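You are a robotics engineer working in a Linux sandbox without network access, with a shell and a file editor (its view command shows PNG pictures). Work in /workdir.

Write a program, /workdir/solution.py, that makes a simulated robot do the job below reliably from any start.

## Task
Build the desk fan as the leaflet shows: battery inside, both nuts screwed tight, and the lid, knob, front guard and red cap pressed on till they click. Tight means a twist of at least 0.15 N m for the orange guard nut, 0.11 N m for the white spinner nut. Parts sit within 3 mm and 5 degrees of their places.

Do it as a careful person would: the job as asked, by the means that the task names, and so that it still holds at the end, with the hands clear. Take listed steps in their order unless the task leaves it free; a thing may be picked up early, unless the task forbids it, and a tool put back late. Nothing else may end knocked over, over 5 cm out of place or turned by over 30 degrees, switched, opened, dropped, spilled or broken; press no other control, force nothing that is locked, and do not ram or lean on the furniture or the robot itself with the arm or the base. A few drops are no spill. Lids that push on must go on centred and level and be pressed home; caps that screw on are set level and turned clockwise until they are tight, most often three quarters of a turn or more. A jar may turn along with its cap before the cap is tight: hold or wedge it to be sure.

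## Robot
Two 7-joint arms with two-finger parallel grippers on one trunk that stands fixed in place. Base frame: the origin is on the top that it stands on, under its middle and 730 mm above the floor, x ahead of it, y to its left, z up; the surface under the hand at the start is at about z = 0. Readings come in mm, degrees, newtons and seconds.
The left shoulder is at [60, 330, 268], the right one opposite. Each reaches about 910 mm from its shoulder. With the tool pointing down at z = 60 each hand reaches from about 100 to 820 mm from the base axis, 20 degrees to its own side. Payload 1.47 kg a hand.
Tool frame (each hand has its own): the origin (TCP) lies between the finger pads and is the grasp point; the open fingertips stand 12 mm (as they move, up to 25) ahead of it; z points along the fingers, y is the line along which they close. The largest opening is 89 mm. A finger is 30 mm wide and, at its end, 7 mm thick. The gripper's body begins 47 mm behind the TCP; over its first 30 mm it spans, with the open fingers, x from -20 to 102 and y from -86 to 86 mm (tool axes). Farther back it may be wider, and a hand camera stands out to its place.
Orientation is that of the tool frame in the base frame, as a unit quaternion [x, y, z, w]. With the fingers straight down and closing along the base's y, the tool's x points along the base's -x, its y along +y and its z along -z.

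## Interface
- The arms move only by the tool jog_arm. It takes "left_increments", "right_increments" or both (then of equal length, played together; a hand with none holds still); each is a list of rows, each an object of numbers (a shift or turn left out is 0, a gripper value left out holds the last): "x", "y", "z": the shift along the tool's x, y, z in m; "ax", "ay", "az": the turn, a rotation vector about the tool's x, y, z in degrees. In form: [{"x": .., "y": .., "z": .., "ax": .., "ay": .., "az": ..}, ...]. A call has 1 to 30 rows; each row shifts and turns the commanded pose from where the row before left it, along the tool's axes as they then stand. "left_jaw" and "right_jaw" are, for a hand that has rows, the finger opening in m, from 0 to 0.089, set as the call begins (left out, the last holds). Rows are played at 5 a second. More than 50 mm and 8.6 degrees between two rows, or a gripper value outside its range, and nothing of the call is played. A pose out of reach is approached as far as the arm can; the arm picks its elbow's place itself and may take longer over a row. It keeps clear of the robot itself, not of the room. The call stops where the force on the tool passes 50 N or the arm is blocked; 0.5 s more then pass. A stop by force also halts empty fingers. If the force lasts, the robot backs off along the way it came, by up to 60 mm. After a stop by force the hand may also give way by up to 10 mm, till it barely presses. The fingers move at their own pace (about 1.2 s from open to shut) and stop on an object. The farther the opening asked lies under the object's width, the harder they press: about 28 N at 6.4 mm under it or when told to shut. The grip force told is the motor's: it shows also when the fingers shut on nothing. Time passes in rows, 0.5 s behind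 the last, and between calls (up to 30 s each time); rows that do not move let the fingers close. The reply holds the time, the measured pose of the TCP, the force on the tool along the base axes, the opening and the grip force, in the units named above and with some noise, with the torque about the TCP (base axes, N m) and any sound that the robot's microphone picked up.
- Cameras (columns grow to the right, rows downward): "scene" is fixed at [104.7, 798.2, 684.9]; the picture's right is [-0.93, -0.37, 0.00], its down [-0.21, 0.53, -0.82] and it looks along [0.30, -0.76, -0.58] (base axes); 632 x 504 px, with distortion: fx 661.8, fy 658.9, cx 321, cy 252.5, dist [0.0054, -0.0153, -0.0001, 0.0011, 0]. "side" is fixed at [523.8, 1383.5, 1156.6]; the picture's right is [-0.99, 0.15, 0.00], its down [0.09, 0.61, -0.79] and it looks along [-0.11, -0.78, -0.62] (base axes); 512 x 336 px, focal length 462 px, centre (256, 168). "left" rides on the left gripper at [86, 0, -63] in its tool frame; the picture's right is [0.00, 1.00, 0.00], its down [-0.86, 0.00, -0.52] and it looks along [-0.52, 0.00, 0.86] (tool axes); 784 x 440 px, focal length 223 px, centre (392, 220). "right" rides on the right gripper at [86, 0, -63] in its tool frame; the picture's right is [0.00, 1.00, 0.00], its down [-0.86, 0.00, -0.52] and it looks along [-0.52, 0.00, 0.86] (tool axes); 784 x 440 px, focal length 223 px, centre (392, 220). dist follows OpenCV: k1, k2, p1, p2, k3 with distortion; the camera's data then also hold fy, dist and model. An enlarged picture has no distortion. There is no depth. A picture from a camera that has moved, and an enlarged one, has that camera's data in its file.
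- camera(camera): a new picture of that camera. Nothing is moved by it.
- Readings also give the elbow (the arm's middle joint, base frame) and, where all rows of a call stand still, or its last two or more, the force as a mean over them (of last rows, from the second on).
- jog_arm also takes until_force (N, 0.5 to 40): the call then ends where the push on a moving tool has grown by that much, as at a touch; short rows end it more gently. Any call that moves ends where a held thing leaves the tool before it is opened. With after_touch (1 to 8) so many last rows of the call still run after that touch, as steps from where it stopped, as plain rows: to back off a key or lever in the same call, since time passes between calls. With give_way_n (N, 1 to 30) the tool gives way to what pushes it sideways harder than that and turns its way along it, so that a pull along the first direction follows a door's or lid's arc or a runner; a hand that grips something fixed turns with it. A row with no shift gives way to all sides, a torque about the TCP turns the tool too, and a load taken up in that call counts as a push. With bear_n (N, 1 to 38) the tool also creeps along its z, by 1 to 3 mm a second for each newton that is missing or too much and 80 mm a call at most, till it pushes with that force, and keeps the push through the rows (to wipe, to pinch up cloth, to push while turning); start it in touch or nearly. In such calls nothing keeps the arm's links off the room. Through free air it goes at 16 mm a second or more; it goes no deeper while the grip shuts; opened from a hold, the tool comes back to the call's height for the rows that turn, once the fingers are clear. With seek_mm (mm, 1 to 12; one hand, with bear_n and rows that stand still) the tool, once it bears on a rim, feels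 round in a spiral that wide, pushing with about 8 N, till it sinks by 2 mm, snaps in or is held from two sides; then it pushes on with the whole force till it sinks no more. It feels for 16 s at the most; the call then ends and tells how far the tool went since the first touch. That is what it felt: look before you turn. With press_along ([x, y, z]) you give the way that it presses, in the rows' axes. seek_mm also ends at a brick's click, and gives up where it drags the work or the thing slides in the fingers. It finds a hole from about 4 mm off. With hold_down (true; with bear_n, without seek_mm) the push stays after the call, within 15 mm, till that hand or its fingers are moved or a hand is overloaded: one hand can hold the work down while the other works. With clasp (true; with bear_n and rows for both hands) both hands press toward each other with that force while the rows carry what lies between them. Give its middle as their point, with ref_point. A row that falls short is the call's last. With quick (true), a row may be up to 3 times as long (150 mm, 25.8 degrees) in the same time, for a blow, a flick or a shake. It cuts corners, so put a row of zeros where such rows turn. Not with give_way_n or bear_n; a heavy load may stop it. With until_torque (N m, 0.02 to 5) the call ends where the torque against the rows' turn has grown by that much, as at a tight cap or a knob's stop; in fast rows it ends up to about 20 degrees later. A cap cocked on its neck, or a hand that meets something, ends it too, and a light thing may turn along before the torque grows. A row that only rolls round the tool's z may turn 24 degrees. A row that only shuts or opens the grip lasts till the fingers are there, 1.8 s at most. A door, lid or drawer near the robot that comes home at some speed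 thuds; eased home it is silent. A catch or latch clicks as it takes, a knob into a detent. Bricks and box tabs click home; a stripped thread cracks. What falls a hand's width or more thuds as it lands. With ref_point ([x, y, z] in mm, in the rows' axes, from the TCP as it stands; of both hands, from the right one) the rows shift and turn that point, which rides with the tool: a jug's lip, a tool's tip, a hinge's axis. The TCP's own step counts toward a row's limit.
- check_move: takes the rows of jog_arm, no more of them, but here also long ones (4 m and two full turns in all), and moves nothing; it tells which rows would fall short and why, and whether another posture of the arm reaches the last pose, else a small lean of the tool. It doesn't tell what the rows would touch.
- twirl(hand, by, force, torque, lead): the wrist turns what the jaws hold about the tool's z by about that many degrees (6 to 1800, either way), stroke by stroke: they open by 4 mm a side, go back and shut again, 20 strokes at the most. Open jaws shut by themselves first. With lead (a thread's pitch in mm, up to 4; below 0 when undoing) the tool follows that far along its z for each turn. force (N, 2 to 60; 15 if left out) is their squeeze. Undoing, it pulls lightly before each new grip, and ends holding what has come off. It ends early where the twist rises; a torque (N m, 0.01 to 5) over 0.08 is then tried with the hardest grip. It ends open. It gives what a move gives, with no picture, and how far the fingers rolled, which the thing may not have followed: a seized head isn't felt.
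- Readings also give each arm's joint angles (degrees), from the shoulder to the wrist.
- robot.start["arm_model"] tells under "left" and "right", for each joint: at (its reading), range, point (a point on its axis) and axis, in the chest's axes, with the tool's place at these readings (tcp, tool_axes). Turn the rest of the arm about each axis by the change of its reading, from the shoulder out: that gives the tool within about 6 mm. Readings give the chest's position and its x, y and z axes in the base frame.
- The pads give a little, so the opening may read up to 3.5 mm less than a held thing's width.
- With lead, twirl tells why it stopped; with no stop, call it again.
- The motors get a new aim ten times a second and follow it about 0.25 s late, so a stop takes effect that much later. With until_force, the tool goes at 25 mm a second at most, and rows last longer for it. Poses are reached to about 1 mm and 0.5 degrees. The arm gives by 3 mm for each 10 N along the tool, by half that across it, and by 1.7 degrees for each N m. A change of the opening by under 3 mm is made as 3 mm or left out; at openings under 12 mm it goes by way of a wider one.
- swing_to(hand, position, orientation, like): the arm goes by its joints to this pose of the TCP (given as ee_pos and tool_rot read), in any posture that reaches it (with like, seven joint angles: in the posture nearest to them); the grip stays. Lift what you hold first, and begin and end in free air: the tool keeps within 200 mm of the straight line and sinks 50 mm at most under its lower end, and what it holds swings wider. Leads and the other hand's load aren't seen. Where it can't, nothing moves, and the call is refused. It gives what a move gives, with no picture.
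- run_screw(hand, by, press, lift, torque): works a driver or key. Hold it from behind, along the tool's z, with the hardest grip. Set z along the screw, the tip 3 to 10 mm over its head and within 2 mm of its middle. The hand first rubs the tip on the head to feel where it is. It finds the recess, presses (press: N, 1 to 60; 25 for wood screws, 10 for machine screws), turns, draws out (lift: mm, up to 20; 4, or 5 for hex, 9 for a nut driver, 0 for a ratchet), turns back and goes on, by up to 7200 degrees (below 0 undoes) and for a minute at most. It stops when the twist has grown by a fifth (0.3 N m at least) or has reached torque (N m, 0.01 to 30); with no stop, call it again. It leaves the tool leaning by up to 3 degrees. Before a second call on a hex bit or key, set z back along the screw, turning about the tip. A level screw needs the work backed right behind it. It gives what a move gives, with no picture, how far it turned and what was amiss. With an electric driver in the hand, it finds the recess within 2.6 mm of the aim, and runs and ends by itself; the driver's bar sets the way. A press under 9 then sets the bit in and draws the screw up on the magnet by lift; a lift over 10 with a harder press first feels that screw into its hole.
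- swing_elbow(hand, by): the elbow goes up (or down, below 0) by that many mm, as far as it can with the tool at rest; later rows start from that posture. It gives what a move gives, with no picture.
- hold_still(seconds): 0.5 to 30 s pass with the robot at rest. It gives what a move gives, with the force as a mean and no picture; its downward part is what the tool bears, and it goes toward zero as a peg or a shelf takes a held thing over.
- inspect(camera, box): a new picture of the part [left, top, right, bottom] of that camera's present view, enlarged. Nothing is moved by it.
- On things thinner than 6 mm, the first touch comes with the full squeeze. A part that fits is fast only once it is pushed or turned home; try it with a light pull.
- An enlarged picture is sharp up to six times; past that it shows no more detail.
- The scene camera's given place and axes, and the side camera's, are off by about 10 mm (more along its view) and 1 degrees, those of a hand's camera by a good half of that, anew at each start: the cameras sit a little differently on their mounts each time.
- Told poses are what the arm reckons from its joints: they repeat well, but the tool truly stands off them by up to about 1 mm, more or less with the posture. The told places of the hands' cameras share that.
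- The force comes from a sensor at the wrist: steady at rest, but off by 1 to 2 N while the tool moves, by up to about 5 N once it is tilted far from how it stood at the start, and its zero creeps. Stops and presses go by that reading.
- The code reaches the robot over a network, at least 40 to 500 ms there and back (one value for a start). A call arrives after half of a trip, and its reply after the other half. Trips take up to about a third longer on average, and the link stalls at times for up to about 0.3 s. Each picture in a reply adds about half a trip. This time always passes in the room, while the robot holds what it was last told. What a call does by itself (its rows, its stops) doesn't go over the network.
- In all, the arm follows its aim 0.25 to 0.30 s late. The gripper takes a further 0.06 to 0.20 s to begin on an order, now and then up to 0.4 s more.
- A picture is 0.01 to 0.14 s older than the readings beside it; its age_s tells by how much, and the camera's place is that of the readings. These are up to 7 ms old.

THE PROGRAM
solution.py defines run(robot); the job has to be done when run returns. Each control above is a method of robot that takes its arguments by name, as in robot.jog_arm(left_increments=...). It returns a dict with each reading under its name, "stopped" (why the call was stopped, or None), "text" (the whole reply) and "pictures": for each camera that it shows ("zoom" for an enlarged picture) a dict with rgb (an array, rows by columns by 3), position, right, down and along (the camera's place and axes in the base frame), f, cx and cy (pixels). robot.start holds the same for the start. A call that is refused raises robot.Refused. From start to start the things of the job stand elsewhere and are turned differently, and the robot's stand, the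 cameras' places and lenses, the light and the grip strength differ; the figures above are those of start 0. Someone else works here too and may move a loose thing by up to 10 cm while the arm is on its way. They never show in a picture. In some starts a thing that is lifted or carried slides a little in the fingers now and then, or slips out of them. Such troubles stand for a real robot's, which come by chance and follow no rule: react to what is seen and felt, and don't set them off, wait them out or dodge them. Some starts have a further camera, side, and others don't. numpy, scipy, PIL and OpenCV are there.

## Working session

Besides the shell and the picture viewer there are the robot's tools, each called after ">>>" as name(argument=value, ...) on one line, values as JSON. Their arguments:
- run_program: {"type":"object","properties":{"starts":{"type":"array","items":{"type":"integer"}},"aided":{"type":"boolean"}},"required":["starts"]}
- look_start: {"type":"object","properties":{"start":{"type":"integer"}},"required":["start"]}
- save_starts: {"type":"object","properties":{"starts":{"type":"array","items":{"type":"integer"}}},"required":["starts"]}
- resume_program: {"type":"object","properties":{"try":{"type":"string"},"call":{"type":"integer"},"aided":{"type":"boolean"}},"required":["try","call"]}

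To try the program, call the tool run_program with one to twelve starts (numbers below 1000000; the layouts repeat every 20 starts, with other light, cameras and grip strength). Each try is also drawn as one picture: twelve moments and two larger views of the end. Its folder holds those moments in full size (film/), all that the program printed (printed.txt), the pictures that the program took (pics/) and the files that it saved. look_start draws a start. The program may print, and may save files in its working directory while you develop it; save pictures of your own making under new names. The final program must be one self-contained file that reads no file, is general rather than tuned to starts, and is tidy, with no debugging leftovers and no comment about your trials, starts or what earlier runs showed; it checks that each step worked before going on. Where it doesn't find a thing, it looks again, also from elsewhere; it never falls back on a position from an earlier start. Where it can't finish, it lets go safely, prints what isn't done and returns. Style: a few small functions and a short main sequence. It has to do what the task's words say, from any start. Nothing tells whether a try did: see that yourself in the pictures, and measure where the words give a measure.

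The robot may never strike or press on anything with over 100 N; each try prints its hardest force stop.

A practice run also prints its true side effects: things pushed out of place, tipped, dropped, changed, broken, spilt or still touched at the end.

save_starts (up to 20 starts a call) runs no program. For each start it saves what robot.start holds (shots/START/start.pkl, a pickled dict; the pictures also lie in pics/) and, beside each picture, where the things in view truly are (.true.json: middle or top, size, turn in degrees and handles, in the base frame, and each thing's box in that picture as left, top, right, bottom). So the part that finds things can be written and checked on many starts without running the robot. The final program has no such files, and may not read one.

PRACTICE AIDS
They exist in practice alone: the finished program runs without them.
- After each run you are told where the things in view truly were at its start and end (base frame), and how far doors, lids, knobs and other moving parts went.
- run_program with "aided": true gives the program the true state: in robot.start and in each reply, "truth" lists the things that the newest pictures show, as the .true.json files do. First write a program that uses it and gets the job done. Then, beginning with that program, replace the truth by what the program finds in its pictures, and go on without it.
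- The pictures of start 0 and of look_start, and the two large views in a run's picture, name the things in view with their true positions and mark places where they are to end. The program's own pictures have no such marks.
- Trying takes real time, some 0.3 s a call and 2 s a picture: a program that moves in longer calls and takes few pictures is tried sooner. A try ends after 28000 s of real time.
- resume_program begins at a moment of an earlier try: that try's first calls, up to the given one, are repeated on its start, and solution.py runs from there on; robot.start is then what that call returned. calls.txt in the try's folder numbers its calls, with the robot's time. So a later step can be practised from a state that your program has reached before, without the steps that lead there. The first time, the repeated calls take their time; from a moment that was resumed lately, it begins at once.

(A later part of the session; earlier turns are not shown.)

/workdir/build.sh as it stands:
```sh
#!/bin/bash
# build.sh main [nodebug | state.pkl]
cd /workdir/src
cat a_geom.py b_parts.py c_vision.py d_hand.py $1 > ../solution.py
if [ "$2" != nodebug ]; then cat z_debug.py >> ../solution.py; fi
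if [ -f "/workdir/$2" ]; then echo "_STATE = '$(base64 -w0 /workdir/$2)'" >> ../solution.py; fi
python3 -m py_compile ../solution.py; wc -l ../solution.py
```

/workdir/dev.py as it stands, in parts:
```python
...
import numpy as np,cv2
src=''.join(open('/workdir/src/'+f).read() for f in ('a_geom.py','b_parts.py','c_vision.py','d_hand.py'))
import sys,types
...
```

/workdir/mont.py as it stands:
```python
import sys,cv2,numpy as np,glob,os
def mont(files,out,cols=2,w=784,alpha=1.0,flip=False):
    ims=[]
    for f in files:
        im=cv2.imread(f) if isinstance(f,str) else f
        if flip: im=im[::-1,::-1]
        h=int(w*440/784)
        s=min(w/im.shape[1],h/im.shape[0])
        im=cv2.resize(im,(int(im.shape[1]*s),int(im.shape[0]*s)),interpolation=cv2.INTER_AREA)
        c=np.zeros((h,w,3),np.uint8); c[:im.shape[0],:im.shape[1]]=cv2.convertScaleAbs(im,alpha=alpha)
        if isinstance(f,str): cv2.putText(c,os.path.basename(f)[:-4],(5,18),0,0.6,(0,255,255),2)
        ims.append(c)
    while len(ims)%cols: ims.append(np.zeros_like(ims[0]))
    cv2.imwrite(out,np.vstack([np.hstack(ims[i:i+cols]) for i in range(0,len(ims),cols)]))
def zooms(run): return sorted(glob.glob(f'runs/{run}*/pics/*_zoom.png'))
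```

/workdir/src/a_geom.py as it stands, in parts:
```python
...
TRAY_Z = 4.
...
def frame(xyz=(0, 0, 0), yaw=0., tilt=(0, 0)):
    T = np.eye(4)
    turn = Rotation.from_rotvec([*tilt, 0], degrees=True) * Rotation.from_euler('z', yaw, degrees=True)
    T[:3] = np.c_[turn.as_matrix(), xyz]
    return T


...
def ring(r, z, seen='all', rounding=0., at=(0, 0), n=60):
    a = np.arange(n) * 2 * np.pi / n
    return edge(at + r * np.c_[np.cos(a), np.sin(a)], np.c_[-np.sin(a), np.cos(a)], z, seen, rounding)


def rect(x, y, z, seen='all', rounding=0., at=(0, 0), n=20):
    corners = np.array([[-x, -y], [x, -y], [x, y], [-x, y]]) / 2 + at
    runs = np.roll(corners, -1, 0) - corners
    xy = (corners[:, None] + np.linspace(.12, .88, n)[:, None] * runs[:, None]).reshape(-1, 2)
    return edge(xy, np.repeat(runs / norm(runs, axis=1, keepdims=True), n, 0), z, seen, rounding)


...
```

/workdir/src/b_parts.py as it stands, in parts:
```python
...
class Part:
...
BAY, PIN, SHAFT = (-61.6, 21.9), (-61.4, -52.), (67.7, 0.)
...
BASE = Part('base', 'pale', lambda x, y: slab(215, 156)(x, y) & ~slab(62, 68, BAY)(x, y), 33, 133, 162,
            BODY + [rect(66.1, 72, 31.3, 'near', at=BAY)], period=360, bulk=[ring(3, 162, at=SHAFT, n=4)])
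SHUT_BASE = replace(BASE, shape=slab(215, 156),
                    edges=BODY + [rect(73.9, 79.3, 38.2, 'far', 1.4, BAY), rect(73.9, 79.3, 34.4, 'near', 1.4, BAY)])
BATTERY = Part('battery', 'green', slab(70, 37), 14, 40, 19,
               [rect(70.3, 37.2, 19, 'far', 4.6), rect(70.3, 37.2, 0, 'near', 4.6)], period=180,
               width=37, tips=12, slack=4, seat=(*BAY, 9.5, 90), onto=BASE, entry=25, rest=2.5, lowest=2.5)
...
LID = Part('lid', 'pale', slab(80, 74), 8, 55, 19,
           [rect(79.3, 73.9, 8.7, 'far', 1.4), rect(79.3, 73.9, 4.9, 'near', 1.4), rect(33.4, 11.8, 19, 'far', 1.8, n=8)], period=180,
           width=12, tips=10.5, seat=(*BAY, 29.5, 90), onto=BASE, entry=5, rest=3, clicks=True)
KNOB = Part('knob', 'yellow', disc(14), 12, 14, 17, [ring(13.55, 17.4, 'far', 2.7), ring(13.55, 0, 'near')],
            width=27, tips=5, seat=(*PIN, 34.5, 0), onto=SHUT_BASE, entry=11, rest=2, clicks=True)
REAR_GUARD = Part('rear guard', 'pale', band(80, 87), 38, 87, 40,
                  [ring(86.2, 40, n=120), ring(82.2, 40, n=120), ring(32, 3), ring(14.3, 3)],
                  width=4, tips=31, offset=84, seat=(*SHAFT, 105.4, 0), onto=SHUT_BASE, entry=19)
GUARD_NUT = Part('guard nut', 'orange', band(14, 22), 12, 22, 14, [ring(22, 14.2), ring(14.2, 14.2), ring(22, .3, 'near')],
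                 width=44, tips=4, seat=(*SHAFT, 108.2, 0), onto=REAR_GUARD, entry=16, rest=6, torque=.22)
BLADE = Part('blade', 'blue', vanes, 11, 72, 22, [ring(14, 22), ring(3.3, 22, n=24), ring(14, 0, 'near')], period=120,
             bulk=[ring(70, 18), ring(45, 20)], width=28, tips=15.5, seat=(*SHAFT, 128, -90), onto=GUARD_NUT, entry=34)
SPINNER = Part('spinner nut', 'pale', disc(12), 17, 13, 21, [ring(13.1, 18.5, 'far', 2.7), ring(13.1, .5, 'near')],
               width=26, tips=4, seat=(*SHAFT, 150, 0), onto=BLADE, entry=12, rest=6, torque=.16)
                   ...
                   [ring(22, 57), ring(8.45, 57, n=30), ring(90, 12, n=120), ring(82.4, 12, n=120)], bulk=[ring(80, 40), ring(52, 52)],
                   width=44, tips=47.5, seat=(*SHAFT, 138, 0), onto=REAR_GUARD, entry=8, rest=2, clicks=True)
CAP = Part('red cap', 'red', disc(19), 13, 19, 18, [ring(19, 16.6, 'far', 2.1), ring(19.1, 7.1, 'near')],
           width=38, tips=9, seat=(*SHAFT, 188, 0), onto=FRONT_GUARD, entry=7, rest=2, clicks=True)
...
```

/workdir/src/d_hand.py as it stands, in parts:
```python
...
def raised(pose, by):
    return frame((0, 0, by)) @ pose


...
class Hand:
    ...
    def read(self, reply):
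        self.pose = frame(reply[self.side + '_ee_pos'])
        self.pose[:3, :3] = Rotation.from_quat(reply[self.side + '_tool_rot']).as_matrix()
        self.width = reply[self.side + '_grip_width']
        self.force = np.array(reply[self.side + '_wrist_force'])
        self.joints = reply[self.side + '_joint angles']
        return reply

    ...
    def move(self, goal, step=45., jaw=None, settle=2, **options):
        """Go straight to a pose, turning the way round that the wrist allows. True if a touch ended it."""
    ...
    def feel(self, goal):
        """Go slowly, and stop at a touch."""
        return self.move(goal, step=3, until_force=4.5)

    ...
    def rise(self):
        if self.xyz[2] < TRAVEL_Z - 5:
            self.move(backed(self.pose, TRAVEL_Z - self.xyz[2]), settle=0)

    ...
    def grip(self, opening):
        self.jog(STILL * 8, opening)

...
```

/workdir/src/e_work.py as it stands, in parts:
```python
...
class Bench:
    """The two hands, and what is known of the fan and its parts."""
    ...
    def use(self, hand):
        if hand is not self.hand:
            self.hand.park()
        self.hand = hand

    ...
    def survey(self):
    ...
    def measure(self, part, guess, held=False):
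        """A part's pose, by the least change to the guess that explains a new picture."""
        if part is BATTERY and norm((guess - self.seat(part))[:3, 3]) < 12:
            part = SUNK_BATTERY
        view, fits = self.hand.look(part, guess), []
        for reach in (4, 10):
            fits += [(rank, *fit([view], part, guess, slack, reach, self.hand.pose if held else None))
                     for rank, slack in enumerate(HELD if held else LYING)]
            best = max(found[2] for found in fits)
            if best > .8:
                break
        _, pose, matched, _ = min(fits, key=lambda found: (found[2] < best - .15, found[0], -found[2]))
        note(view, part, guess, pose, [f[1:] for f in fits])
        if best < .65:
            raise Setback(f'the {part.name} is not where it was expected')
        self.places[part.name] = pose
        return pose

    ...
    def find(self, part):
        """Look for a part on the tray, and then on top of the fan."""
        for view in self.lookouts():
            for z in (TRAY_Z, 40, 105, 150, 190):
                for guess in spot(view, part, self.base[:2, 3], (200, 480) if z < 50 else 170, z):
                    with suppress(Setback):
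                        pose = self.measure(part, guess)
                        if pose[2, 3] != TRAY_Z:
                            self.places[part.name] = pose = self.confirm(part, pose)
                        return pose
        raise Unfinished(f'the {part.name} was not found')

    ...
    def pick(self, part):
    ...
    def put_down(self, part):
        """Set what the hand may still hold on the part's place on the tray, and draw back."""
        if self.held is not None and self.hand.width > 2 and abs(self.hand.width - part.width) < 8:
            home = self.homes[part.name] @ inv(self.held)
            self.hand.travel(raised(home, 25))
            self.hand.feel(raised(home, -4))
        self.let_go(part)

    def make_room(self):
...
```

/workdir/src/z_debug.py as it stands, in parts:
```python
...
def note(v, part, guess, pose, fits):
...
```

View /tmp/m.png

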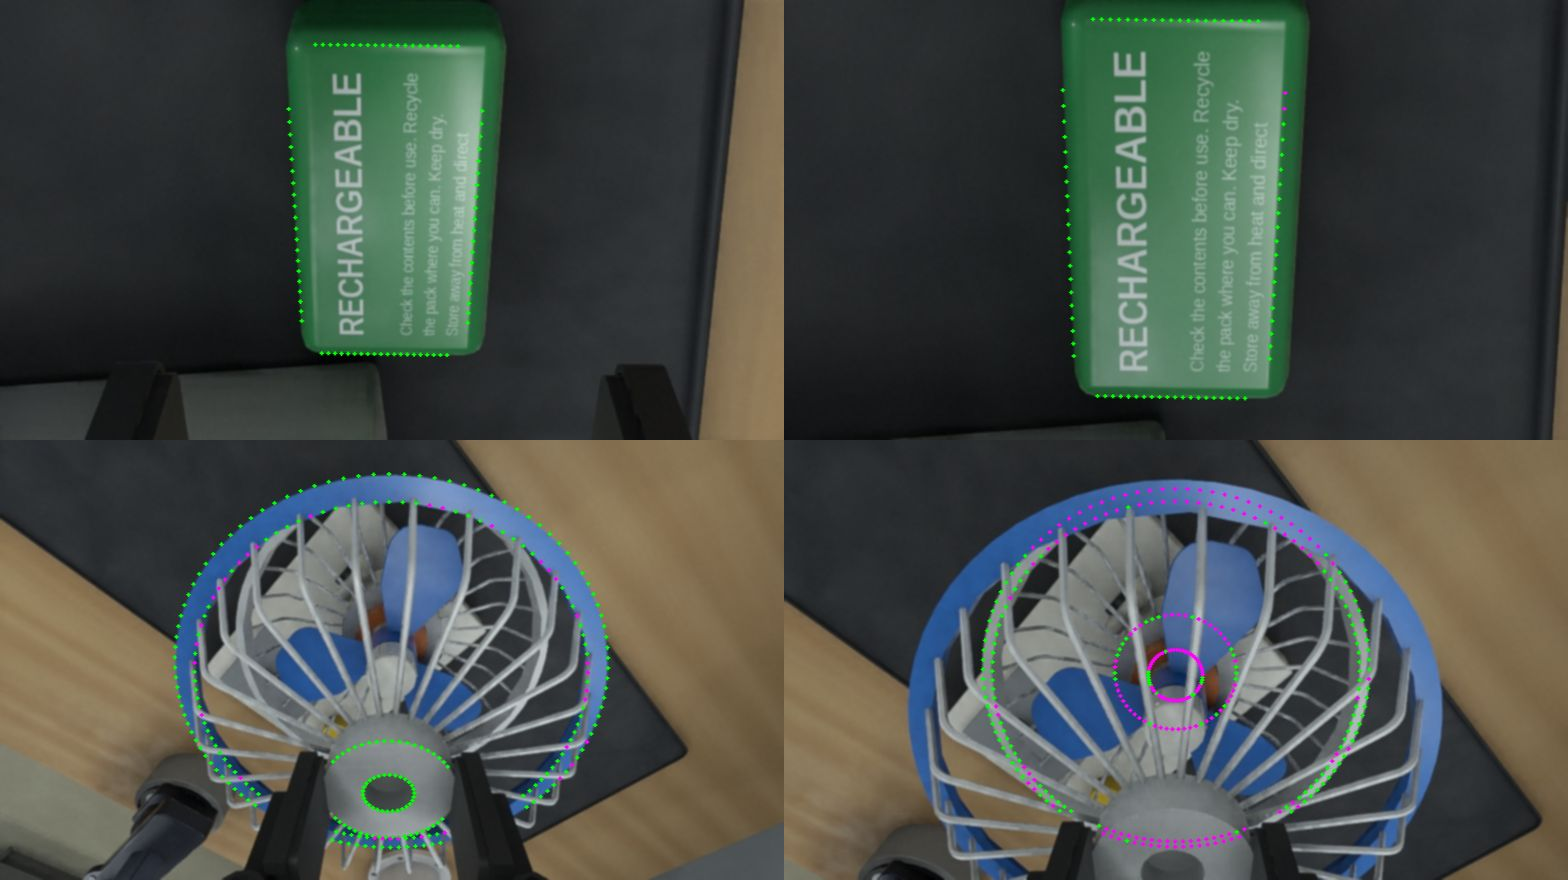

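```bash
cd /workdir && for d in runs/02[0-2]_*; do echo "== $d: $(grep -c ===== $d/log.txt) parts; $(grep -E 'SETBACK' $d/log.txt | sed -e 's/SETBACK //' | cut -c1-110 | grep -vE 'seat|not where|moved' | tr '\n' ';' | cut -c1-500)"; done; grep -E "fit (base|rear guard|guard nut|blade) .* T|=====" runs/023_start31/log.txt | cut -c1-170 | head -60
```

```text
== runs/020_start1: 9 parts; [165   264s] the knob does not sit right;[409   977s] stopped in row 12 (right hand): the held thing left the tool; the commanded pose is now the measu;
== runs/020_start2: 0 parts; 
== runs/020_start3: 4 parts; 
== runs/021_start2: 0 parts; 
== runs/021_start4: 0 parts; 
== runs/021_start5: 0 parts; 
== runs/022_start20: 8 parts; [266   577s] stopped in row 7 (left hand): the held thing left the tool; the commanded pose is now the measure;[357   898s] stopped in row 6 (right hand): the held thing left the tool; the commanded pose is now the measur;[388   961s] the front guard does not sit right;
== runs/022_start21: 9 parts; [194   310s] stopped in row 5 (left hand): the held thing left the tool; the commanded pose is now the measure;
== runs/022_start22: 8 parts; [360   890s] the hand fell short of its goal;
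== runs/022_start23: 9 parts; 
== runs/022_start24: 9 parts; [177   278s] stopped in row 5 (left hand): the held thing left the tool; the commanded pose is now the measure;[368   898s] stopped in row 9 (right hand): the arm was blocked; the commanded pose is now the measured one;[377   910s] the hand fell short of its goal;[386   923s] the hand fell short of its goal;[395   935s] the hand fell short of its goal;[404   948s] the hand fell short of its goal;
== runs/022_start25: 1 parts; [100   176s] the battery does not sit right;[114   198s] the fingers met something beside the battery;[124   212s] the fingers met something beside the battery;[138   233s] the fingers met something beside the battery;[149   249s] the fingers met something beside the battery;
== runs/022_start26: 1 parts; [ 92   171s] the battery does not sit right;[106   195s] the fingers met something beside the battery;[119   217s] the fingers met something beside the battery;[129   233s] the fingers met something beside the battery;[139   249s] the fingers met something beside the battery;
== runs/022_start27: 1 parts; [ 86   148s] the fingers met something beside the battery;[ 96   162s] stopped in row 4 (left hand): the force on the tool passed its limit at 50 N (the readings are fr;[110   183s] the fingers met something beside the battery;[122   201s] stopped in row 3 (left hand): the force on the tool passed its limit at 53 N (the readings are fr;
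== runs/022_start28: 3 parts; [155   283s] stopped in row 8 (right hand): the arm was blocked (forearm on something outside); the commanded ;[162   295s] stopped in row 7 (right hand): the arm was blocked (forearm on something outside); the commanded ;[169   307s] stopped in row 7 (right hand): the arm was blocked (forearm on something outside); the commanded ;[176   318s] stopped in row 7 (right hand): the arm was blocked; the commanded pose is now the measured one;[183   330s] stopped in row 7 (right hand): the arm was blo
== runs/022_start29: 1 parts; [129   207s] the battery does not sit right;[139   221s] the fingers met something beside the battery;[153   242s] the fingers met something beside the battery;[163   257s] the fingers met something beside the battery;
== runs/022_start30: 1 parts; [116   226s] the battery does not sit right;[126   243s] the fingers met something beside the battery;[136   260s] the fingers met something beside the battery;[150   284s] the fingers met something beside the battery;[161   302s] the fingers met something beside the battery;
== runs/022_start31: 8 parts; [ 99   179s] the fingers met something beside the lid;[348   933s] the front guard does not sit right;[403  1027s] the front guard does not sit right;[463  1137s] the front guard does not sit right;
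[ 52   101s]    fit rear guard [417.1  181.32   5.45] yaw 0.0 tilt [0. 0.] q 0.80 *0.99 0.99 moved [-0.26  1.12  1.45] T [418.0, 182.0, 24.0] -90.0 0
[ 58   107s]    fit guard nut [ 373.65 -234.89    4.  ] yaw 0.0 tilt [0. 0.] q *1.00 1.00 1.00 moved [ 0.29 -1.09  0.  ] T [374.0, -235.0, 11.0] -90.0 0
[ 61   109s]    fit blade [295.66  70.62   4.  ] yaw -0.1 tilt [0. 0.] q *0.93 0.93 0.93 moved [0.31 2.42 0.  ] T [290.0, 61.0, 15.0] -120.0 0
[ 70   117s] ===== battery
[ 85   151s]    fit base [ 333.43 -100.09    4.  ] yaw -0.0 tilt [0. 0.] q *0.76 moved [ 0.07 -0.3   0.  ] T [334.0, -100.0, 85.0] -90.0 0
[ 95   168s] ===== lid
[110   202s]    fit base [333.39 -99.71   4.  ] yaw -0.1 tilt [0. 0.] q *0.60 moved [-0.04  0.38  0.  ] T [333.0, -100.0, 85.0] -90.0 0
[133   244s] ===== knob
[148   272s]    fit base [333.62 -99.5    4.  ] yaw 0.0 tilt [0. 0.] q *0.82 moved [0.24 0.22 0.  ] T [334.0, -100.0, 85.0] -90.0 0
[170   313s] ===== rear guard
[175   327s]    fit rear guard [418.32 182.19   4.56] yaw -0.0 tilt [0.09 0.06] q 0.80 *0.99 0.99 moved [ 1.1   0.64 -0.7 ] T [418.0, 182.0, 24.0] -90.0 0
[179   335s]    fit rear guard [418.48 182.16   4.56] yaw -0.0 tilt [0.09 0.06] q *0.92 0.95 0.95 moved [ 0.16 -0.03 -0.  ] T [418.0, 182.0, 24.0] -90.0 0
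[182   341s]    fit rear guard [417.06 183.19  33.05] yaw 0.0 tilt [0.09 0.06] q 0.27 0.39 *0.95 0.65 moved [-1.29  1.13 -1.51] T [417.0, 183.0, 53.0] -91.0 0
[185   346s]    fit rear guard [401.54 -99.52 212.35] yaw -30.0 tilt [ 0.63 -0.26] q 0.68 0.71 0.76 *0.97 moved [ 0.38  0.33 -0.19] T [401.0, -100.0, 232.0] -121.0 1
[186   346s]    fit base [333.82 -99.53   4.  ] yaw -0.1 tilt [0. 0.] q *0.53 moved [ 0.19 -0.04  0.  ] T [334.0, -100.0, 85.0] -90.0 0
[188   349s]    fit rear guard [402.52 -99.73 139.92] yaw -29.9 tilt [-0.01 -0.24] q 0.77 *0.94 0.94 0.96 moved [ 0.16  0.16 -0.41] T [402.0, -100.0, 160.0] -121.0 0
[195   362s]    fit rear guard [ 401.02 -100.02  110.16] yaw -30.1 tilt [-1.13  1.3 ] q 0.33 0.52 0.52 *0.88 moved [-0.79 -0.59  2.7 ] T [401.0, -100.0, 130.0] -121.0 2
[199   368s]    fit rear guard [401.37 -99.33 110.16] yaw -30.1 tilt [0. 0.] q *0.82 0.91 0.91 moved [0.36 0.69 0.  ] T [401.0, -100.0, 129.0] -121.0 0
[199   368s] ===== guard nut
[204   380s]    fit guard nut [ 373.91 -234.87    4.  ] yaw 0.0 tilt [0. 0.] q *1.00 0.99 0.99 moved [0.26 0.02 0.  ] T [374.0, -235.0, 11.0] -90.0 0
[209   389s]    fit guard nut [ 373.44 -234.45    4.  ] yaw 0.0 tilt [0. 0.] q *0.99 0.99 0.99 moved [-0.47  0.42  0.  ] T [374.0, -235.0, 11.0] -90.0 0
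[212   396s]    fit guard nut [ 374.09 -238.64   33.71] yaw -0.0 tilt [-0. -0.] q *0.99 0.99 1.00 1.00 moved [ 0.61  0.   -0.  ] T [374.0, -239.0, 41.0] -90.0 0
[215   402s]    fit guard nut [400.57 -99.11 242.72] yaw 90.1 tilt [0.25 0.14] q *0.99 0.99 1.00 1.00 moved [-0.    0.09  0.  ] T [401.0, -99.0, 250.0] 0.0 0
[216   402s]    fit rear guard [401.04 -99.85 109.4 ] yaw -0.1 tilt [0. 0.] q *0.81 moved [-0.48 -0.23  0.  ] T [401.0, -100.0, 129.0] -121.0 0
[218   405s]    fit guard nut [ 401.26 -100.43  140.12] yaw 90.0 tilt [0.11 0.16] q *0.97 0.98 0.98 0.98 moved [-0.    0.04  0.  ] T [402.0, -100.0, 147.0] 0.0 0
[222   411s]    fit guard nut [400.48 -99.88 117.38] yaw 90.0 tilt [-0.14 -0.3 ] q *0.94 0.94 0.95 0.95 moved [-0.    0.07  0.  ] T [401.0, -100.0, 124.0] 0.0 0
[226   418s]    fit guard nut [400.93 -99.98 117.38] yaw 90.0 tilt [0. 0.] q *0.96 0.96 0.96 moved [ 0.45 -0.1   0.  ] T [401.0, -100.0, 124.0] 0.0 0
[228   421s]    fit guard nut [401.28 -99.88 117.38] yaw 90.0 tilt [0. 0.] q *0.95 0.95 0.96 moved [0.35 0.1  0.  ] T [401.0, -100.0, 124.0] 0.0 0
[235   434s]    fit guard nut [ 401.35 -100.14  117.38] yaw 90.0 tilt [0. 0.] q *0.95 0.95 0.95 moved [ 0.07 -0.26  0.  ] T [401.0, -100.0, 124.0] 0.0 0
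[240   603s]    fit guard nut [401.28 -99.8  112.2 ] yaw -0.1 tilt [0. 0.] q *0.95 0.90 0.90 moved [0.24 0.04 0.  ] T [401.0, -100.0, 119.0] 3.0 0
[240   603s] ===== blade
[245   615s]    fit blade [296.07  69.75   4.  ] yaw -0.0 tilt [0. 0.] q *0.93 0.93 0.94 moved [ 0.41 -0.87  0.  ] T [290.0, 61.0, 15.0] -120.0 0
[248   621s]    fit blade [296.01  69.61   4.  ] yaw 0.0 tilt [0. 0.] q *0.90 0.90 0.90 moved [-0.06 -0.14  0.  ] T [290.0, 61.0, 15.0] -120.0 0
[251   627s]    fit blade [296.14  69.57  34.  ] yaw -0.2 tilt [-0. -0.] q *0.85 0.88 0.88 0.88 moved [ 0.16 -0.09  0.  ] T [290.0, 61.0, 45.0] -120.0 0
[254   634s]    fit blade [ 401.45 -100.09  229.7 ] yaw -84.4 tilt [-0.26  0.37] q *0.86 0.86 0.87 0.84 moved [ 0.05  0.04 -0.  ] T [393.0, -94.0, 241.0] 150.0 0
[255   634s]    fit guard nut [401.72 -99.74 112.2 ] yaw -0.1 tilt [0. 0.] q *0.93 moved [0.68 0.1  0.  ] T [401.0, -100.0, 119.0] 3.0 0
[257   637s]    fit blade [401.85 -99.4  178.3 ] yaw -86.1 tilt [-0.03 -0.04] q *0.83 0.86 0.85 0.86 moved [0.04 0.02 0.  ] T [394.0, -93.0, 190.0] 145.0 0
[263   646s]    fit blade [ 401.99 -100.22  165.19] yaw -89.9 tilt [0.28 0.11] q *0.81 0.87 0.89 0.86 moved [0.07 0.07 0.  ] T [394.0, -93.0, 177.0] 140.0 2
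[271   659s]    fit blade [ 403.19 -100.79  165.89] yaw -90.9 tilt [0.12 0.16] q *0.78 0.79 0.82 0.87 moved [0.02 0.04 0.  ] T [395.0, -93.0, 177.0] 140.0 2
[278   672s]    fit blade [401.34 -99.88 131.89] yaw -91.3 tilt [-0.02 -0.04] q 0.74 0.71 0.72 0.79 *0.76 0.71 0.71 0.80 moved [-0.    0.01  0.  ] T [393.0, -92.0, 144.0]
[282   679s]    fit blade [400.96 -99.49 131.89] yaw -91.3 tilt [0. 0.] q *0.71 0.73 0.75 0.71 0.68 0.75 moved [-0.38  0.39  0.  ] T [393.0, -92.0, 143.0] 141.0 0
[282   679s] ===== spinner nut
[297   710s]    fit blade [401.19 -99.6  132.  ] yaw -90.1 tilt [0. 0.] q *0.97 moved [-0.54  0.14  0.  ] T [393.0, -92.0, 143.0] 141.0 0
[317   890s] ===== front guard
[335   922s]    fit rear guard [ 405.91 -105.38  109.4 ] yaw -0.1 tilt [0. 0.] q *0.32 moved [ 4.72 -5.79  0.  ] T [402.0, -103.0, 129.0] -122.0 0
[363   969s] ===== red cap
```

```bash
cd /workdir && ls; ls runs/00[1-3]*/pics | head -40; ls runs/023_start24/*.jpg | grep -E "knob|cap" | head -20
```

```text
__pycache__
build.sh
col.py
dev.py
g1.py
g2.py
g3.py
g4.py
geo.py
lg.sh
lib0.py
mont.py
obs.pkl
pics
prm_l0.json
prm_r0.json
refit.py
refit2.py
runs
shots
solution.py
src
src_draft
src_v2
start0
t1.py
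t2.py
t3.py
t4.py
t5.py
t_vis.py
v
runs/002_start0/pics:
000_left.json
000_left.png
000_right.json
000_right.png
000_scene.json
000_scene.png
000_side.json
000_side.png
003_left.json
003_left.png
005_zoom.json
005_zoom.png
006_zoom.json
006_zoom.png
007_zoom.json
007_zoom.png
008_zoom.json
008_zoom.png
009_zoom.json
009_zoom.png
010_zoom.json
010_zoom.png
011_zoom.json
011_zoom.png

runs/003_start0/pics:
000_left.json
000_left.png
000_right.json
000_right.png
000_scene.json
000_scene.png
000_side.json
000_side.png
003_zoom.json
003_zoom.png
004_zoom.json
004_zoom.png
005_zoom.json
runs/023_start24/c050_knob.jpg
runs/023_start24/c071_redcap.jpg
runs/023_start24/c188_knob.jpg
runs/023_start24/c195_knob.jpg
runs/023_start24/c198_knob.jpg
runs/023_start24/c201_knob.jpg
runs/023_start24/c204_knob.jpg
runs/023_start24/c209_knob.jpg
runs/023_start24/c213_knob.jpg
runs/023_start24/c492_redcap.jpg
runs/023_start24/c495_redcap.jpg
runs/023_start24/c498_redcap.jpg
runs/023_start24/c501_redcap.jpg
runs/023_start24/c504_redcap.jpg
runs/023_start24/c507_redcap.jpg
runs/023_start24/c511_redcap.jpg
```

```bash
cd /workdir && ls runs/001*/pics v | head -60; python3 - <<'E'
exec(open('mont.py').read())
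mont(sorted(glob.glob('runs/001*/pics/*_zoom.png'))[:4]+['runs/023_start24/c188_knob.jpg','runs/023_start24/c213_knob.jpg'],'/tmp/m.png',cols=2,w=784,alpha=1.3)
E
```

```text
v:
a.png
all_left.png
all_right.png
all_scene.png
b.png
c.png
d.png
t.pngls: cannot access 'runs/001*/pics': No such file or directory
```

View /tmp/m.png

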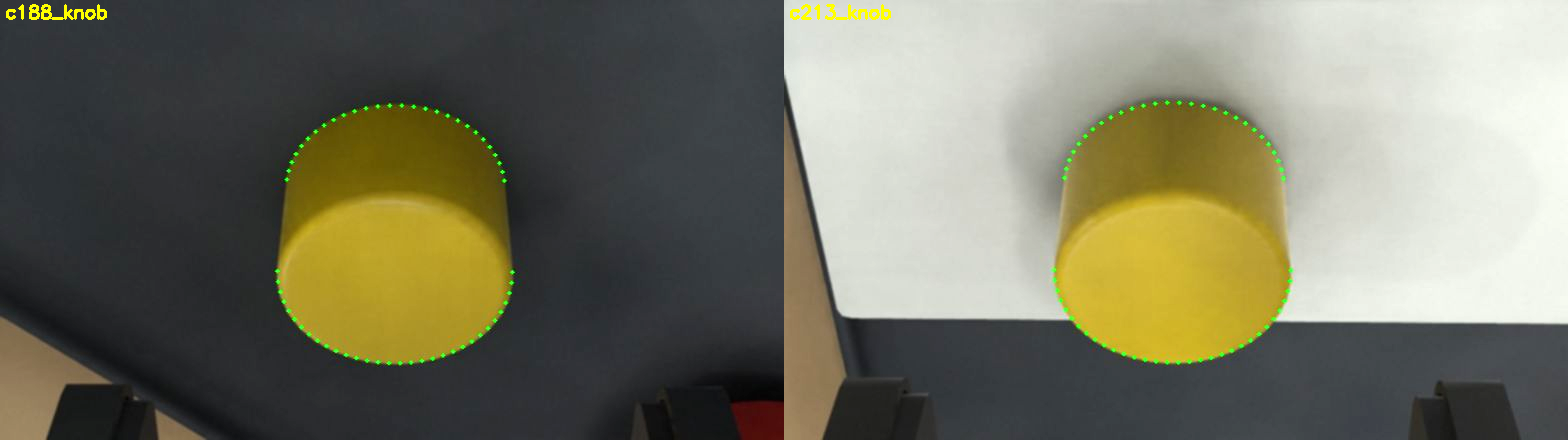

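```bash
cd /workdir && python3 - <<'E'
exec(open('mont.py').read())
mont(sorted(glob.glob('runs/002*/pics/*_zoom.png'))[:6],'/tmp/m.png',cols=2,w=784,alpha=1.3)
E
```

```text
(no output)
```

View /tmp/m.png

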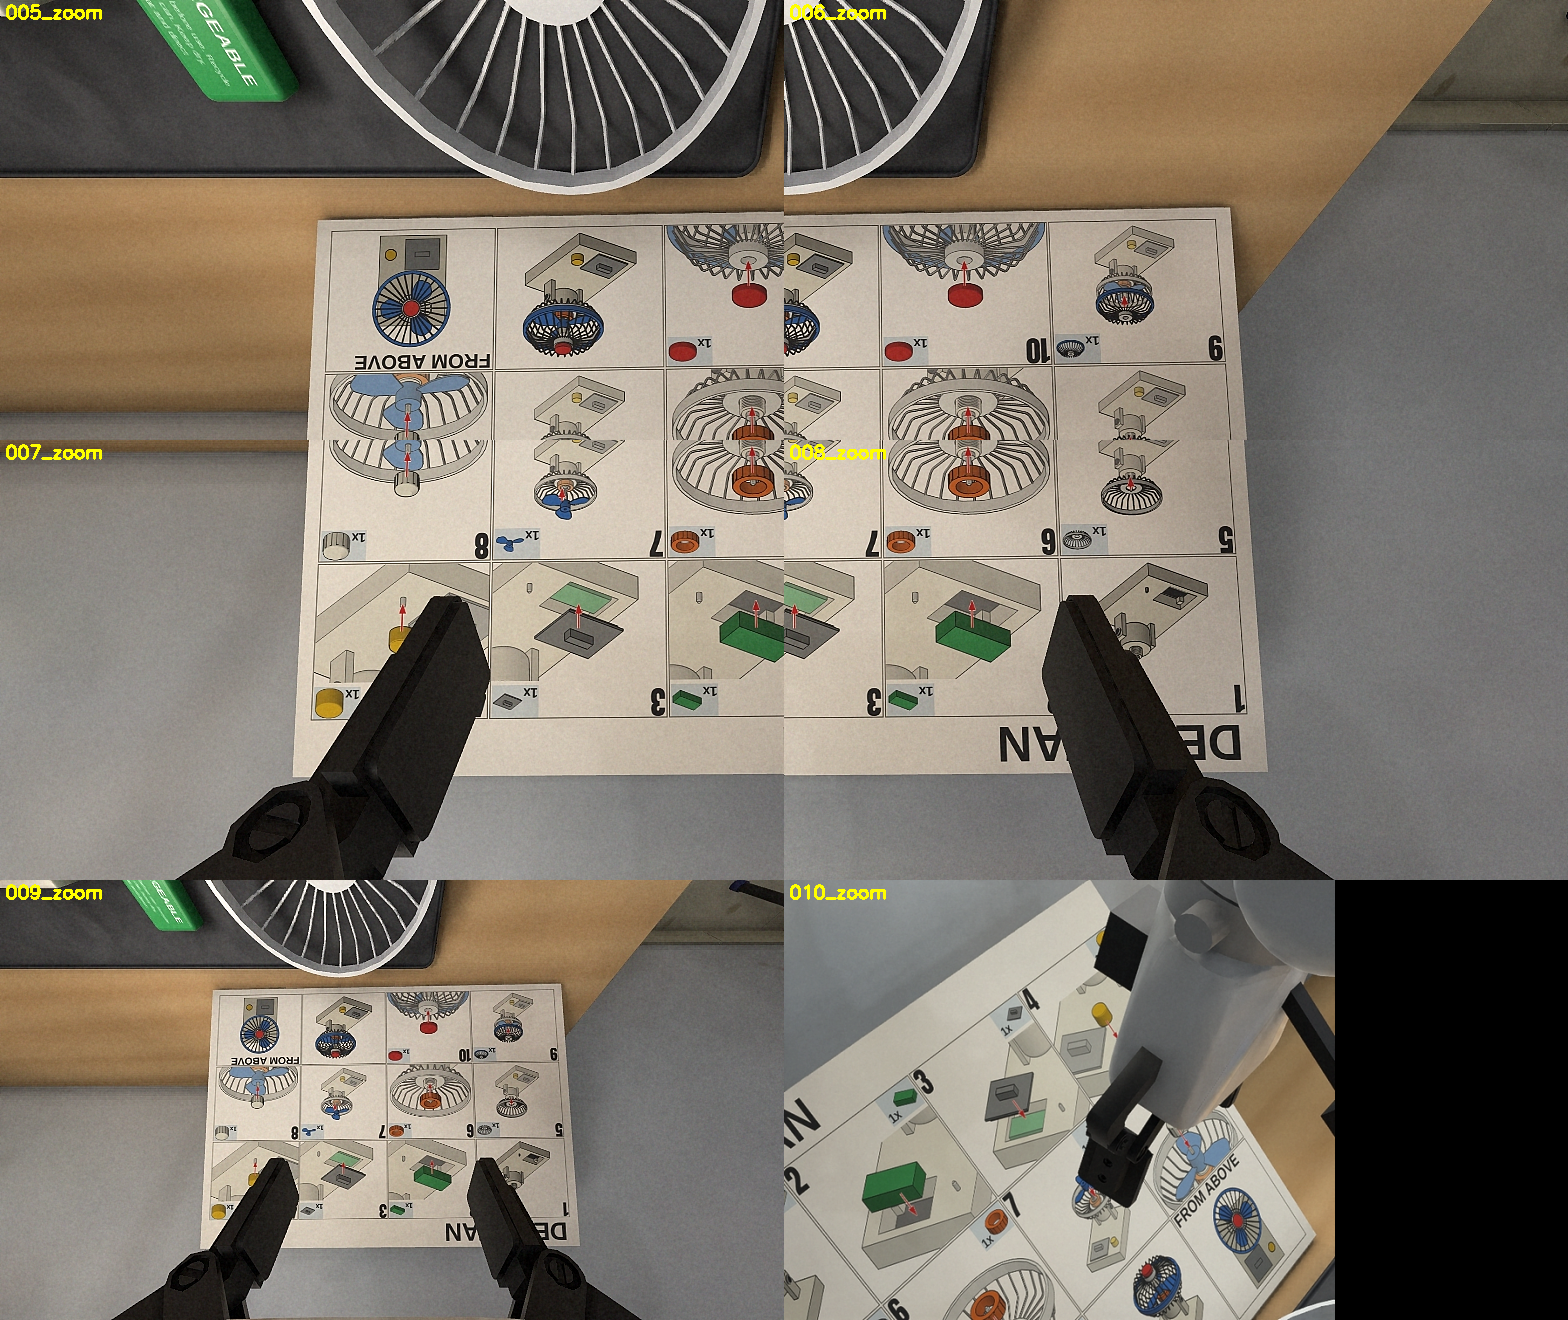

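```bash
cd /workdir && cp -r src src_v3 && python3 - <<'E'
import re
def sub(f,a,b):
    s=open('src/'+f).read(); assert s.count(a)==1,(f,a,s.count(a)); open('src/'+f,'w').write(s.replace(a,b))
sub('a_geom.py',"def rect(x, y, z, seen='all', rounding=0., at=(0, 0), n=20):","def rect(x, y, z, seen='all', rounding=0., at=(0, 0), n=20, trim=.12):")
sub('a_geom.py',"np.linspace(.12, .88, n)","np.linspace(trim, 1 - trim, n)")
sub('b_parts.py',"period=360, bulk=[ring(3, 162, at=SHAFT, n=4)])","period=360,\n            bulk=[rect(215, 156, 33.4, n=40, trim=0), ring(3, 162, at=SHAFT, n=4)])")
sub('b_parts.py',"rect(70.3, 37.2, 0, 'near', 4.6)], period=180,","rect(70.3, 37.2, 0, 'near', 4.6)], period=180, bulk=[rect(70, 37, 19, trim=0)],")
sub('b_parts.py',"""n=8)], period=180,
           width=12,""","""n=8)], period=180,
           bulk=[rect(79, 74, 8.7, trim=0)], width=12,""")
sub('b_parts.py',"GUARD_NUT = Part(","GUARD_RIM = replace(REAR_GUARD, edges=REAR_GUARD.edges[:2])\nGUARD_NUT = Part(")
sub('b_parts.py',"seat=(*SHAFT, 138, 0), onto=REAR_GUARD,","seat=(*SHAFT, 138, 0), onto=GUARD_RIM,")
sub('e_work.py',"""            best = max(found[2] for found in fits)
""","""            fits = [found for found in fits if found[1][2, 3] > TRAY_Z - 5]
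            best = max((found[2] for found in fits), default=0)
""")
sub('e_work.py',"""        _, pose, matched, _ = min(fits, key=lambda found: (found[2] < best - .15, found[0], -found[2]))
        note(view, part, guess, pose, [f[1:] for f in fits])
""","""        _, pose, matched, _ = min(fits, key=lambda found: (found[2] < best - .15, found[0], -found[2]), default=(0, guess, 0, 0))
        note(view, part, guess, pose, [f[1:] for f in fits])
""")
sub('e_work.py',"if pose[2, 3] != TRAY_Z:","if pose[2, 3] > TRAY_Z + 4:")
sub('e_work.py',"""            self.hand.feel(raised(home, -4))
""","""            self.hand.feel(raised(home, -4))
            self.places[part.name], self.held = self.homes[part.name], None
""")
E
for r in 022_start20 022_start21 022_start24 020_start1; do grep -B6 -A14 "SETBACK.*held thing" runs/$r/log.txt | grep -E "fit|held thing|jog" | sed -e 's/j \[.*\] w/w/; s/; the comm.*//' | cut -c1-210 | grep -B3 -A6 "held thing" | head -24; echo; done
```

```text
[263   573s] jog_a l {'left_jaw': 0.019} -> [296.2, 120.0, 44.9] y165.3 t0.3 j7 35 w 26.8 24.6 F [-0.1, 0.0, 1.5] M [-0.01, -0.01, 0.0]  
[264   575s] jog_a l  -> [296.8, 119.9, 74.7] y165.3 t0.3 j7 39 w 26.8 24.2 F [0.0, -0.2, 1.1] M [0.02, 0.0, 0.0]  
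[265   575s]    fit blade [297.49 120.15  33.8 ] yaw 1.9 tilt [ 0.01 -0.01] q *0.84 0.84 0.83 0.83 moved [0.   0.04 0.  ] T [290.0, 110.0, 45.0] -120.0 0
[266   577s] jog_a l  -> [296.8, 118.5, 269.7] y165.1 t0.3 j7 43 w 19.2 0.1 F [0.0, -0.5, 1.2] M [0.06, 0.0, 0.01] stopped in row 7 (left hand): the held thing left the tool ['heard: thud']
[266   577s] SETBACK stopped in row 7 (left hand): the held thing left the tool
[267   580s] jog_a l {'left_jaw': 0.036} -> [297.0, 118.4, 269.4] y165.1 t0.3 j7 43 w 36.0 0.1 F [0.1, 0.0, 1.3] M [-0.02, 0.02, 0.0]  
[268   580s]    fit blade [297.73 118.71 228.8 ] yaw 1.6 tilt [-0.04 -0.35] q 0.10 0.24 0.38 moved [0. 0. 0.] T [277.0, 109.0, 15.0] -114.0 0
[269   586s] jog_a l  -> [333.2, -49.8, 290.3] y0.1 t0.3 j7 -119 w 36.0 0.0 F [0.0, 0.0, 1.2] M [-0.02, 0.02, 0.0]  
[271   586s]    fit blade [282.51 118.47   4.  ] yaw 7.9 tilt [0. 0.] q *0.91 0.91 0.91 moved [1.02 1.81 0.  ] T [277.0, 109.0, 15.0] -114.0 0
[272   592s] jog_a l {'left_jaw': 0.042} -> [282.6, 118.9, 268.9] y172.8 t0.1 j7 51 w 42.0 0.0 F [0.5, 0.0, 1.3] M [-0.01, 0.07, 0.0]  
[273   594s] jog_a l {'left_jaw': 0.042} -> [282.3, 118.7, 89.2] y172.8 t0.2 j7 49 w 42.0 0.1 F [-0.1, 0.2, 1.5] M [-0.03, 0.0, 0.0]  
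--
[354   894s] jog_a r {'right_jaw': 0.035} -> [415.5, -332.3, 75.4] y-179.8 t0.0 j7 -1 w 44.0 22.8 F [-0.3, 1.2, 0.9] M [-0.03, -0.01, 0.06]  
[355   896s] jog_a r  -> [415.1, -332.1, 105.9] y-179.8 t0.0 j7 -1 w 44.0 22.6 F [0.2, 1.1, -0.3] M [-0.17, 0.02, 0.02]  
[356   896s]    fit front guard [ 415.01 -332.1    34.5 ] yaw 0.0 tilt [ 0. -0.] q *0.89 0.90 0.89 0.90 moved [ 0.   -0.32  0.  ] T [416.0, -332.0, 63.0] -90.0 0
[357   898s] jog_a r  -> [415.0, -332.5, 270.0] y-179.9 t0.3 j7 -2 w 34.8 0.0 F [0.2, 0.8, 0.6] M [-0.13, 0.03, 0.01] stopped in row 6 (right hand): the held thing left the tool ['heard: thud']
[357   898s] SETBACK stopped in row 6 (right hand): the held thing left the tool
[358   901s] jog_a r {'right_jaw': 0.052} -> [415.0, -332.2, 269.6] y-179.9 t0.2 j7 -2 w 52.0 0.0 F [-0.1, 0.9, 0.6] M [-0.13, -0.03, 0.0]  
[359   901s]    fit front guard [ 415.2  -332.64  198.6 ] yaw -0.1 tilt [-0.11 -0.23] q 0.16 0.17 0.25 moved [0. 0. 0.] T [418.0, -337.0, 33.0] -91.0 0
[360   907s] jog_a r  -> [335.5, -50.7, 289.7] y-0.2 t0.2 j7 -135 w 52.0 0.1 F [0.2, 0.8, 0.3] M [-0.1, 0.01, 0.01]  
[362   907s]    fit front guard [ 417.12 -337.26    4.  ] yaw 0.0 tilt [0. 0.] q *0.96 0.95 0.97 moved [-0.33 -0.84  0.  ] T [418.0, -337.0, 33.0] -91.0 0
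[363   913s] jog_a r {'right_jaw': 0.058} -> [417.9, -337.1, 269.3] y179.9 t0.1 j7 -2 w 58.0 0.0 F [0.3, 0.9, 0.4] M [-0.13, 0.03, 0.01]  
[364   915s] jog_a r {'right_jaw': 0.058} -> [416.7, -336.6, 120.0] y-179.5 t0.3 j7 -2 w 58.0 0.1 F [0.4, 1.1, 0.6] M [-0.17, 0.05, 0.01]  

[191   306s] jog_a l {'until_force': 4.5} -> [436.7, 260.5, 59.2] y164.9 t0.4 j7 -6 w 18.3 0.2 F [0.2, -0.1, 0.5] M [0.01, 0.04, -0.01]  
[192   306s]    fit rear guard [414.91 179.68   4.  ] yaw -0.1 tilt [0. 0.] q *0.94 0.94 0.94 moved [ 0.26 -0.07  0.  ] T [415.0, 180.0, 24.0] -90.0 0
[193   309s] jog_a l {'left_jaw': 0.0} -> [436.8, 260.5, 59.3] y164.9 t0.3 j7 -6 w 3.1 24.6 F [0.5, -0.2, 0.5] M [0.02, 0.05, 0.02]  
[194   310s] jog_a l  -> [436.8, 261.0, 89.7] y164.9 t0.3 j7 -3 w 0.0 20.4 F [0.2, 0.0, 0.4] M [-0.01, 0.03, -0.01] stopped in row 5 (left hand): the held thing left the tool 
[194   310s] SETBACK stopped in row 5 (left hand): the held thing left the tool
[195   313s] jog_a l {'left_jaw': 0.012} -> [436.8, 260.9, 89.6] y164.9 t0.3 j7 -3 w 12.1 0.0 F [0.1, -0.1, 0.4] M [0.0, 0.03, 0.0]  
[196   315s] jog_a l  -> [437.1, 261.0, 114.7] y164.9 t0.3 j7 -2 w 12.1 0.0 F [0.2, -0.1, 0.4] M [0.01, 0.05, -0.02]  
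[197   316s] jog_a l {'left_jaw': 0.018} -> [437.2, 260.9, 134.5] y164.9 t0.3 j7 -1 w 18.0 0.0 F [0.1, 0.0, 0.3] M [0.0, 0.02, 0.0]  
[198   316s]    fit rear guard [414.91 180.18  34.4 ] yaw -0.1 tilt [ 0. -0.] q 0.21 0.28 0.28 moved [0. 0. 0.] T [415.0, 183.0, 24.0] -92.0 0
[199   318s] jog_a l  -> [437.3, 260.6, 270.7] y164.9 t0.2 j7 1 w 18.0 0.1 F [0.1, -0.2, 0.4] M [0.02, 0.01, -0.01]  
[200   324s] jog_a l  -> [331.7, -103.3, 288.5] y-0.1 t0.3 j7 -122 w 18.0 0.0 F [0.2, 0.0, 0.4] M [0.01, 0.04, 0.0]  

[174   274s] jog_a l {'until_force': 4.5} -> [324.8, 206.2, 59.9] y150.5 t0.1 j7 11 w 17.5 0.0 F [0.0, 0.0, 0.0] M [0.0, -0.01, 0.01]  
[175   274s]    fit rear guard [366.94 279.71   4.  ] yaw -0.1 tilt [0. 0.] q *0.91 0.95 0.95 moved [0.03 0.16 0.  ] T [367.0, 280.0, 24.0] -90.0 0
[176   277s] jog_a l {'left_jaw': 0.0} -> [324.8, 206.2, 59.9] y150.5 t0.1 j7 10 w 3.0 25.2 F [0.2, -0.2, 0.1] M [-0.01, 0.02, -0.01]  
[177   278s] jog_a l  -> [324.9, 206.3, 89.7] y150.5 t0.1 j7 13 w 0.0 20.6 F [0.1, -0.1, -0.1] M [0.01, 0.01, 0.01] stopped in row 5 (left hand): the held thing left the tool 
[177   278s] SETBACK stopped in row 5 (left hand): the held thing left the tool
[178   281s] jog_a l {'left_jaw': 0.012} -> [324.9, 206.3, 89.7] y150.5 t0.1 j7 13 w 12.2 0.0 F [0.1, 0.0, -0.3] M [-0.01, 0.01, 0.0]  
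[179   282s] jog_a l  -> [324.9, 206.1, 114.6] y150.5 t0.1 j7 13 w 12.2 0.1 F [0.2, -0.1, -0.4] M [0.01, 0.03, 0.01]  
[180   284s] jog_a l {'left_jaw': 0.018} -> [324.9, 206.3, 135.1] y150.5 t0.2 j7 13 w 17.9 0.1 F [0.2, 0.1, -0.4] M [-0.03, 0.02, 0.01]  
[181   284s]    fit rear guard [367.04 279.81  33.8 ] yaw -0.1 tilt [-0.  0.] q 0.16 0.17 0.21 moved [0. 0. 0.] T [364.0, 277.0, 24.0] -87.0 0
[182   286s] jog_a l  -> [324.9, 206.9, 269.2] y150.5 t0.2 j7 13 w 17.9 0.1 F [0.1, 0.0, -0.3] M [0.0, 0.02, 0.0]  
[183   291s] jog_a l  -> [282.4, -2.0, 288.6] y-0.1 t0.1 j7 -108 w 17.9 0.0 F [0.3, 0.1, -0.1] M [-0.01, 0.04, 0.0]  

[407   972s]    fit f187 red cap [ 261.36 -411.7    32.77] yaw 0.1 tilt [0.02 0.98] q 0.98 moved [-0.78  0.07 -0.76] T [263.0, -412.0, 43.0] -90.0 0
[407   972s]    fit f188 red cap [ 262.02 -411.82   33.26] yaw 0.1 tilt [ 0. -0.] q 0.93 moved [ 0.66 -0.12  0.49] T [263.0, -412.0, 43.0] -90.0 0
[408   974s] jog_a r  -> [261.9, -412.6, 269.8] y164.8 t0.0 j7 4 w 37.1 16.4 F [0.4, -0.6, -1.0] M [0.1, 0.04, -0.01]  
[409   977s] jog_a r  -> [401.3, -104.1, 270.8] y164.8 t0.3 j7 43 w 27.7 0.0 F [0.5, -0.4, -1.0] M [0.06, 0.05, -0.02] stopped in row 12 (right hand): the held thing left the tool 
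[409   977s] SETBACK stopped in row 12 (right hand): the held thing left the tool
[410   979s] jog_a r {'right_jaw': 0.046} -> [401.2, -103.8, 270.6] y164.8 t0.3 j7 43 w 45.6 0.0 F [0.2, -0.2, -0.8] M [0.04, 0.01, -0.02]  
[411   979s]    fit f189 red cap [ 413.38 -106.26  246.89] yaw 0.0 tilt [ -0.68 -12.49] q 0.47 moved [12.69 -2.62  9.83] T [405.0, -149.0, 195.0] -107.0 3
[412   986s] jog_a r  -> [332.9, -104.2, 289.4] y0.0 t0.4 j7 -141 w 45.6 0.1 F [0.0, -0.4, -0.8] M [0.08, -0.01, 0.0]  
[414   989s] jog_a r  -> [332.9, -303.9, 289.6] y-0.1 t0.3 j7 -163 w 45.6 0.1 F [0.2, -0.1, -0.6] M [0.04, 0.03, -0.01]  
[416   995s] jog_a r  -> [348.8, -304.7, 290.2] y179.8 t0.3 j7 -7 w 45.6 0.1 F [0.6, -0.4, -0.7] M [0.07, 0.07, 0.0]  
[418   995s]    fit f190 red cap [364.51  12.37   4.  ] yaw 1.0 tilt [0. 0.] q 0.13 moved [-1.61 -0.36  0.  ] T [405.0, -149.0, 195.0] -107.0 3
```

```bash
cd /workdir && cat > src/f_drop.py <<'E'

def run(robot):
    import random
    rnd = random.Random(int(abs(robot.start['right_ee_pos'][0]) * 10))
    bench = Bench(robot)
    bench.survey()
    key = {'red cap': 'red centre', 'battery': 'battery pack', 'lid': 'battery lid'}
    for part in [KNOB, SPINNER, CAP, GUARD_NUT, LID, BATTERY, BLADE]:
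        for trial, height in enumerate((40, 120, 240, 240, 240)):
            try:
                if bench.hand.sign * (bench.places[part.name] - bench.base)[1, 3] < -100:
                    bench.use(bench.hands[bench.hand is bench.hands[0]])
                bench.pick(part)
                h = bench.hand
                h.move(raised(h.pose, height - 30))
                before = h.pose @ bench.held
                h.move(frame((rnd.uniform(-20, 20), rnd.uniform(-20, 20), 0)) @ h.pose, jaw=part.width + 6)
                bench.held = None
                h.rise()
                robot.camera(camera='scene'); rep = robot.camera(camera=h.side)
                t = [t for t in rep['truth'] if key.get(part.name, part.name) in t['name']]
                print('DROP', part.name, height, np.round(before[:3, 3]), [(x['centre'], x['tilt']) for x in t], flush=True)
                if t and t[0]['tilt'] > 5: break
                bench.find(part)
            except (Setback, Unfinished) as why:
                print('FAIL', part.name, why); bench.held = None; bench.hand.grip(part.width + 14); break
E
cat src/e_work.py src/f_drop.py > src/tmp.py && ./build.sh tmp.py
```

```text
912 ../solution.py
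```

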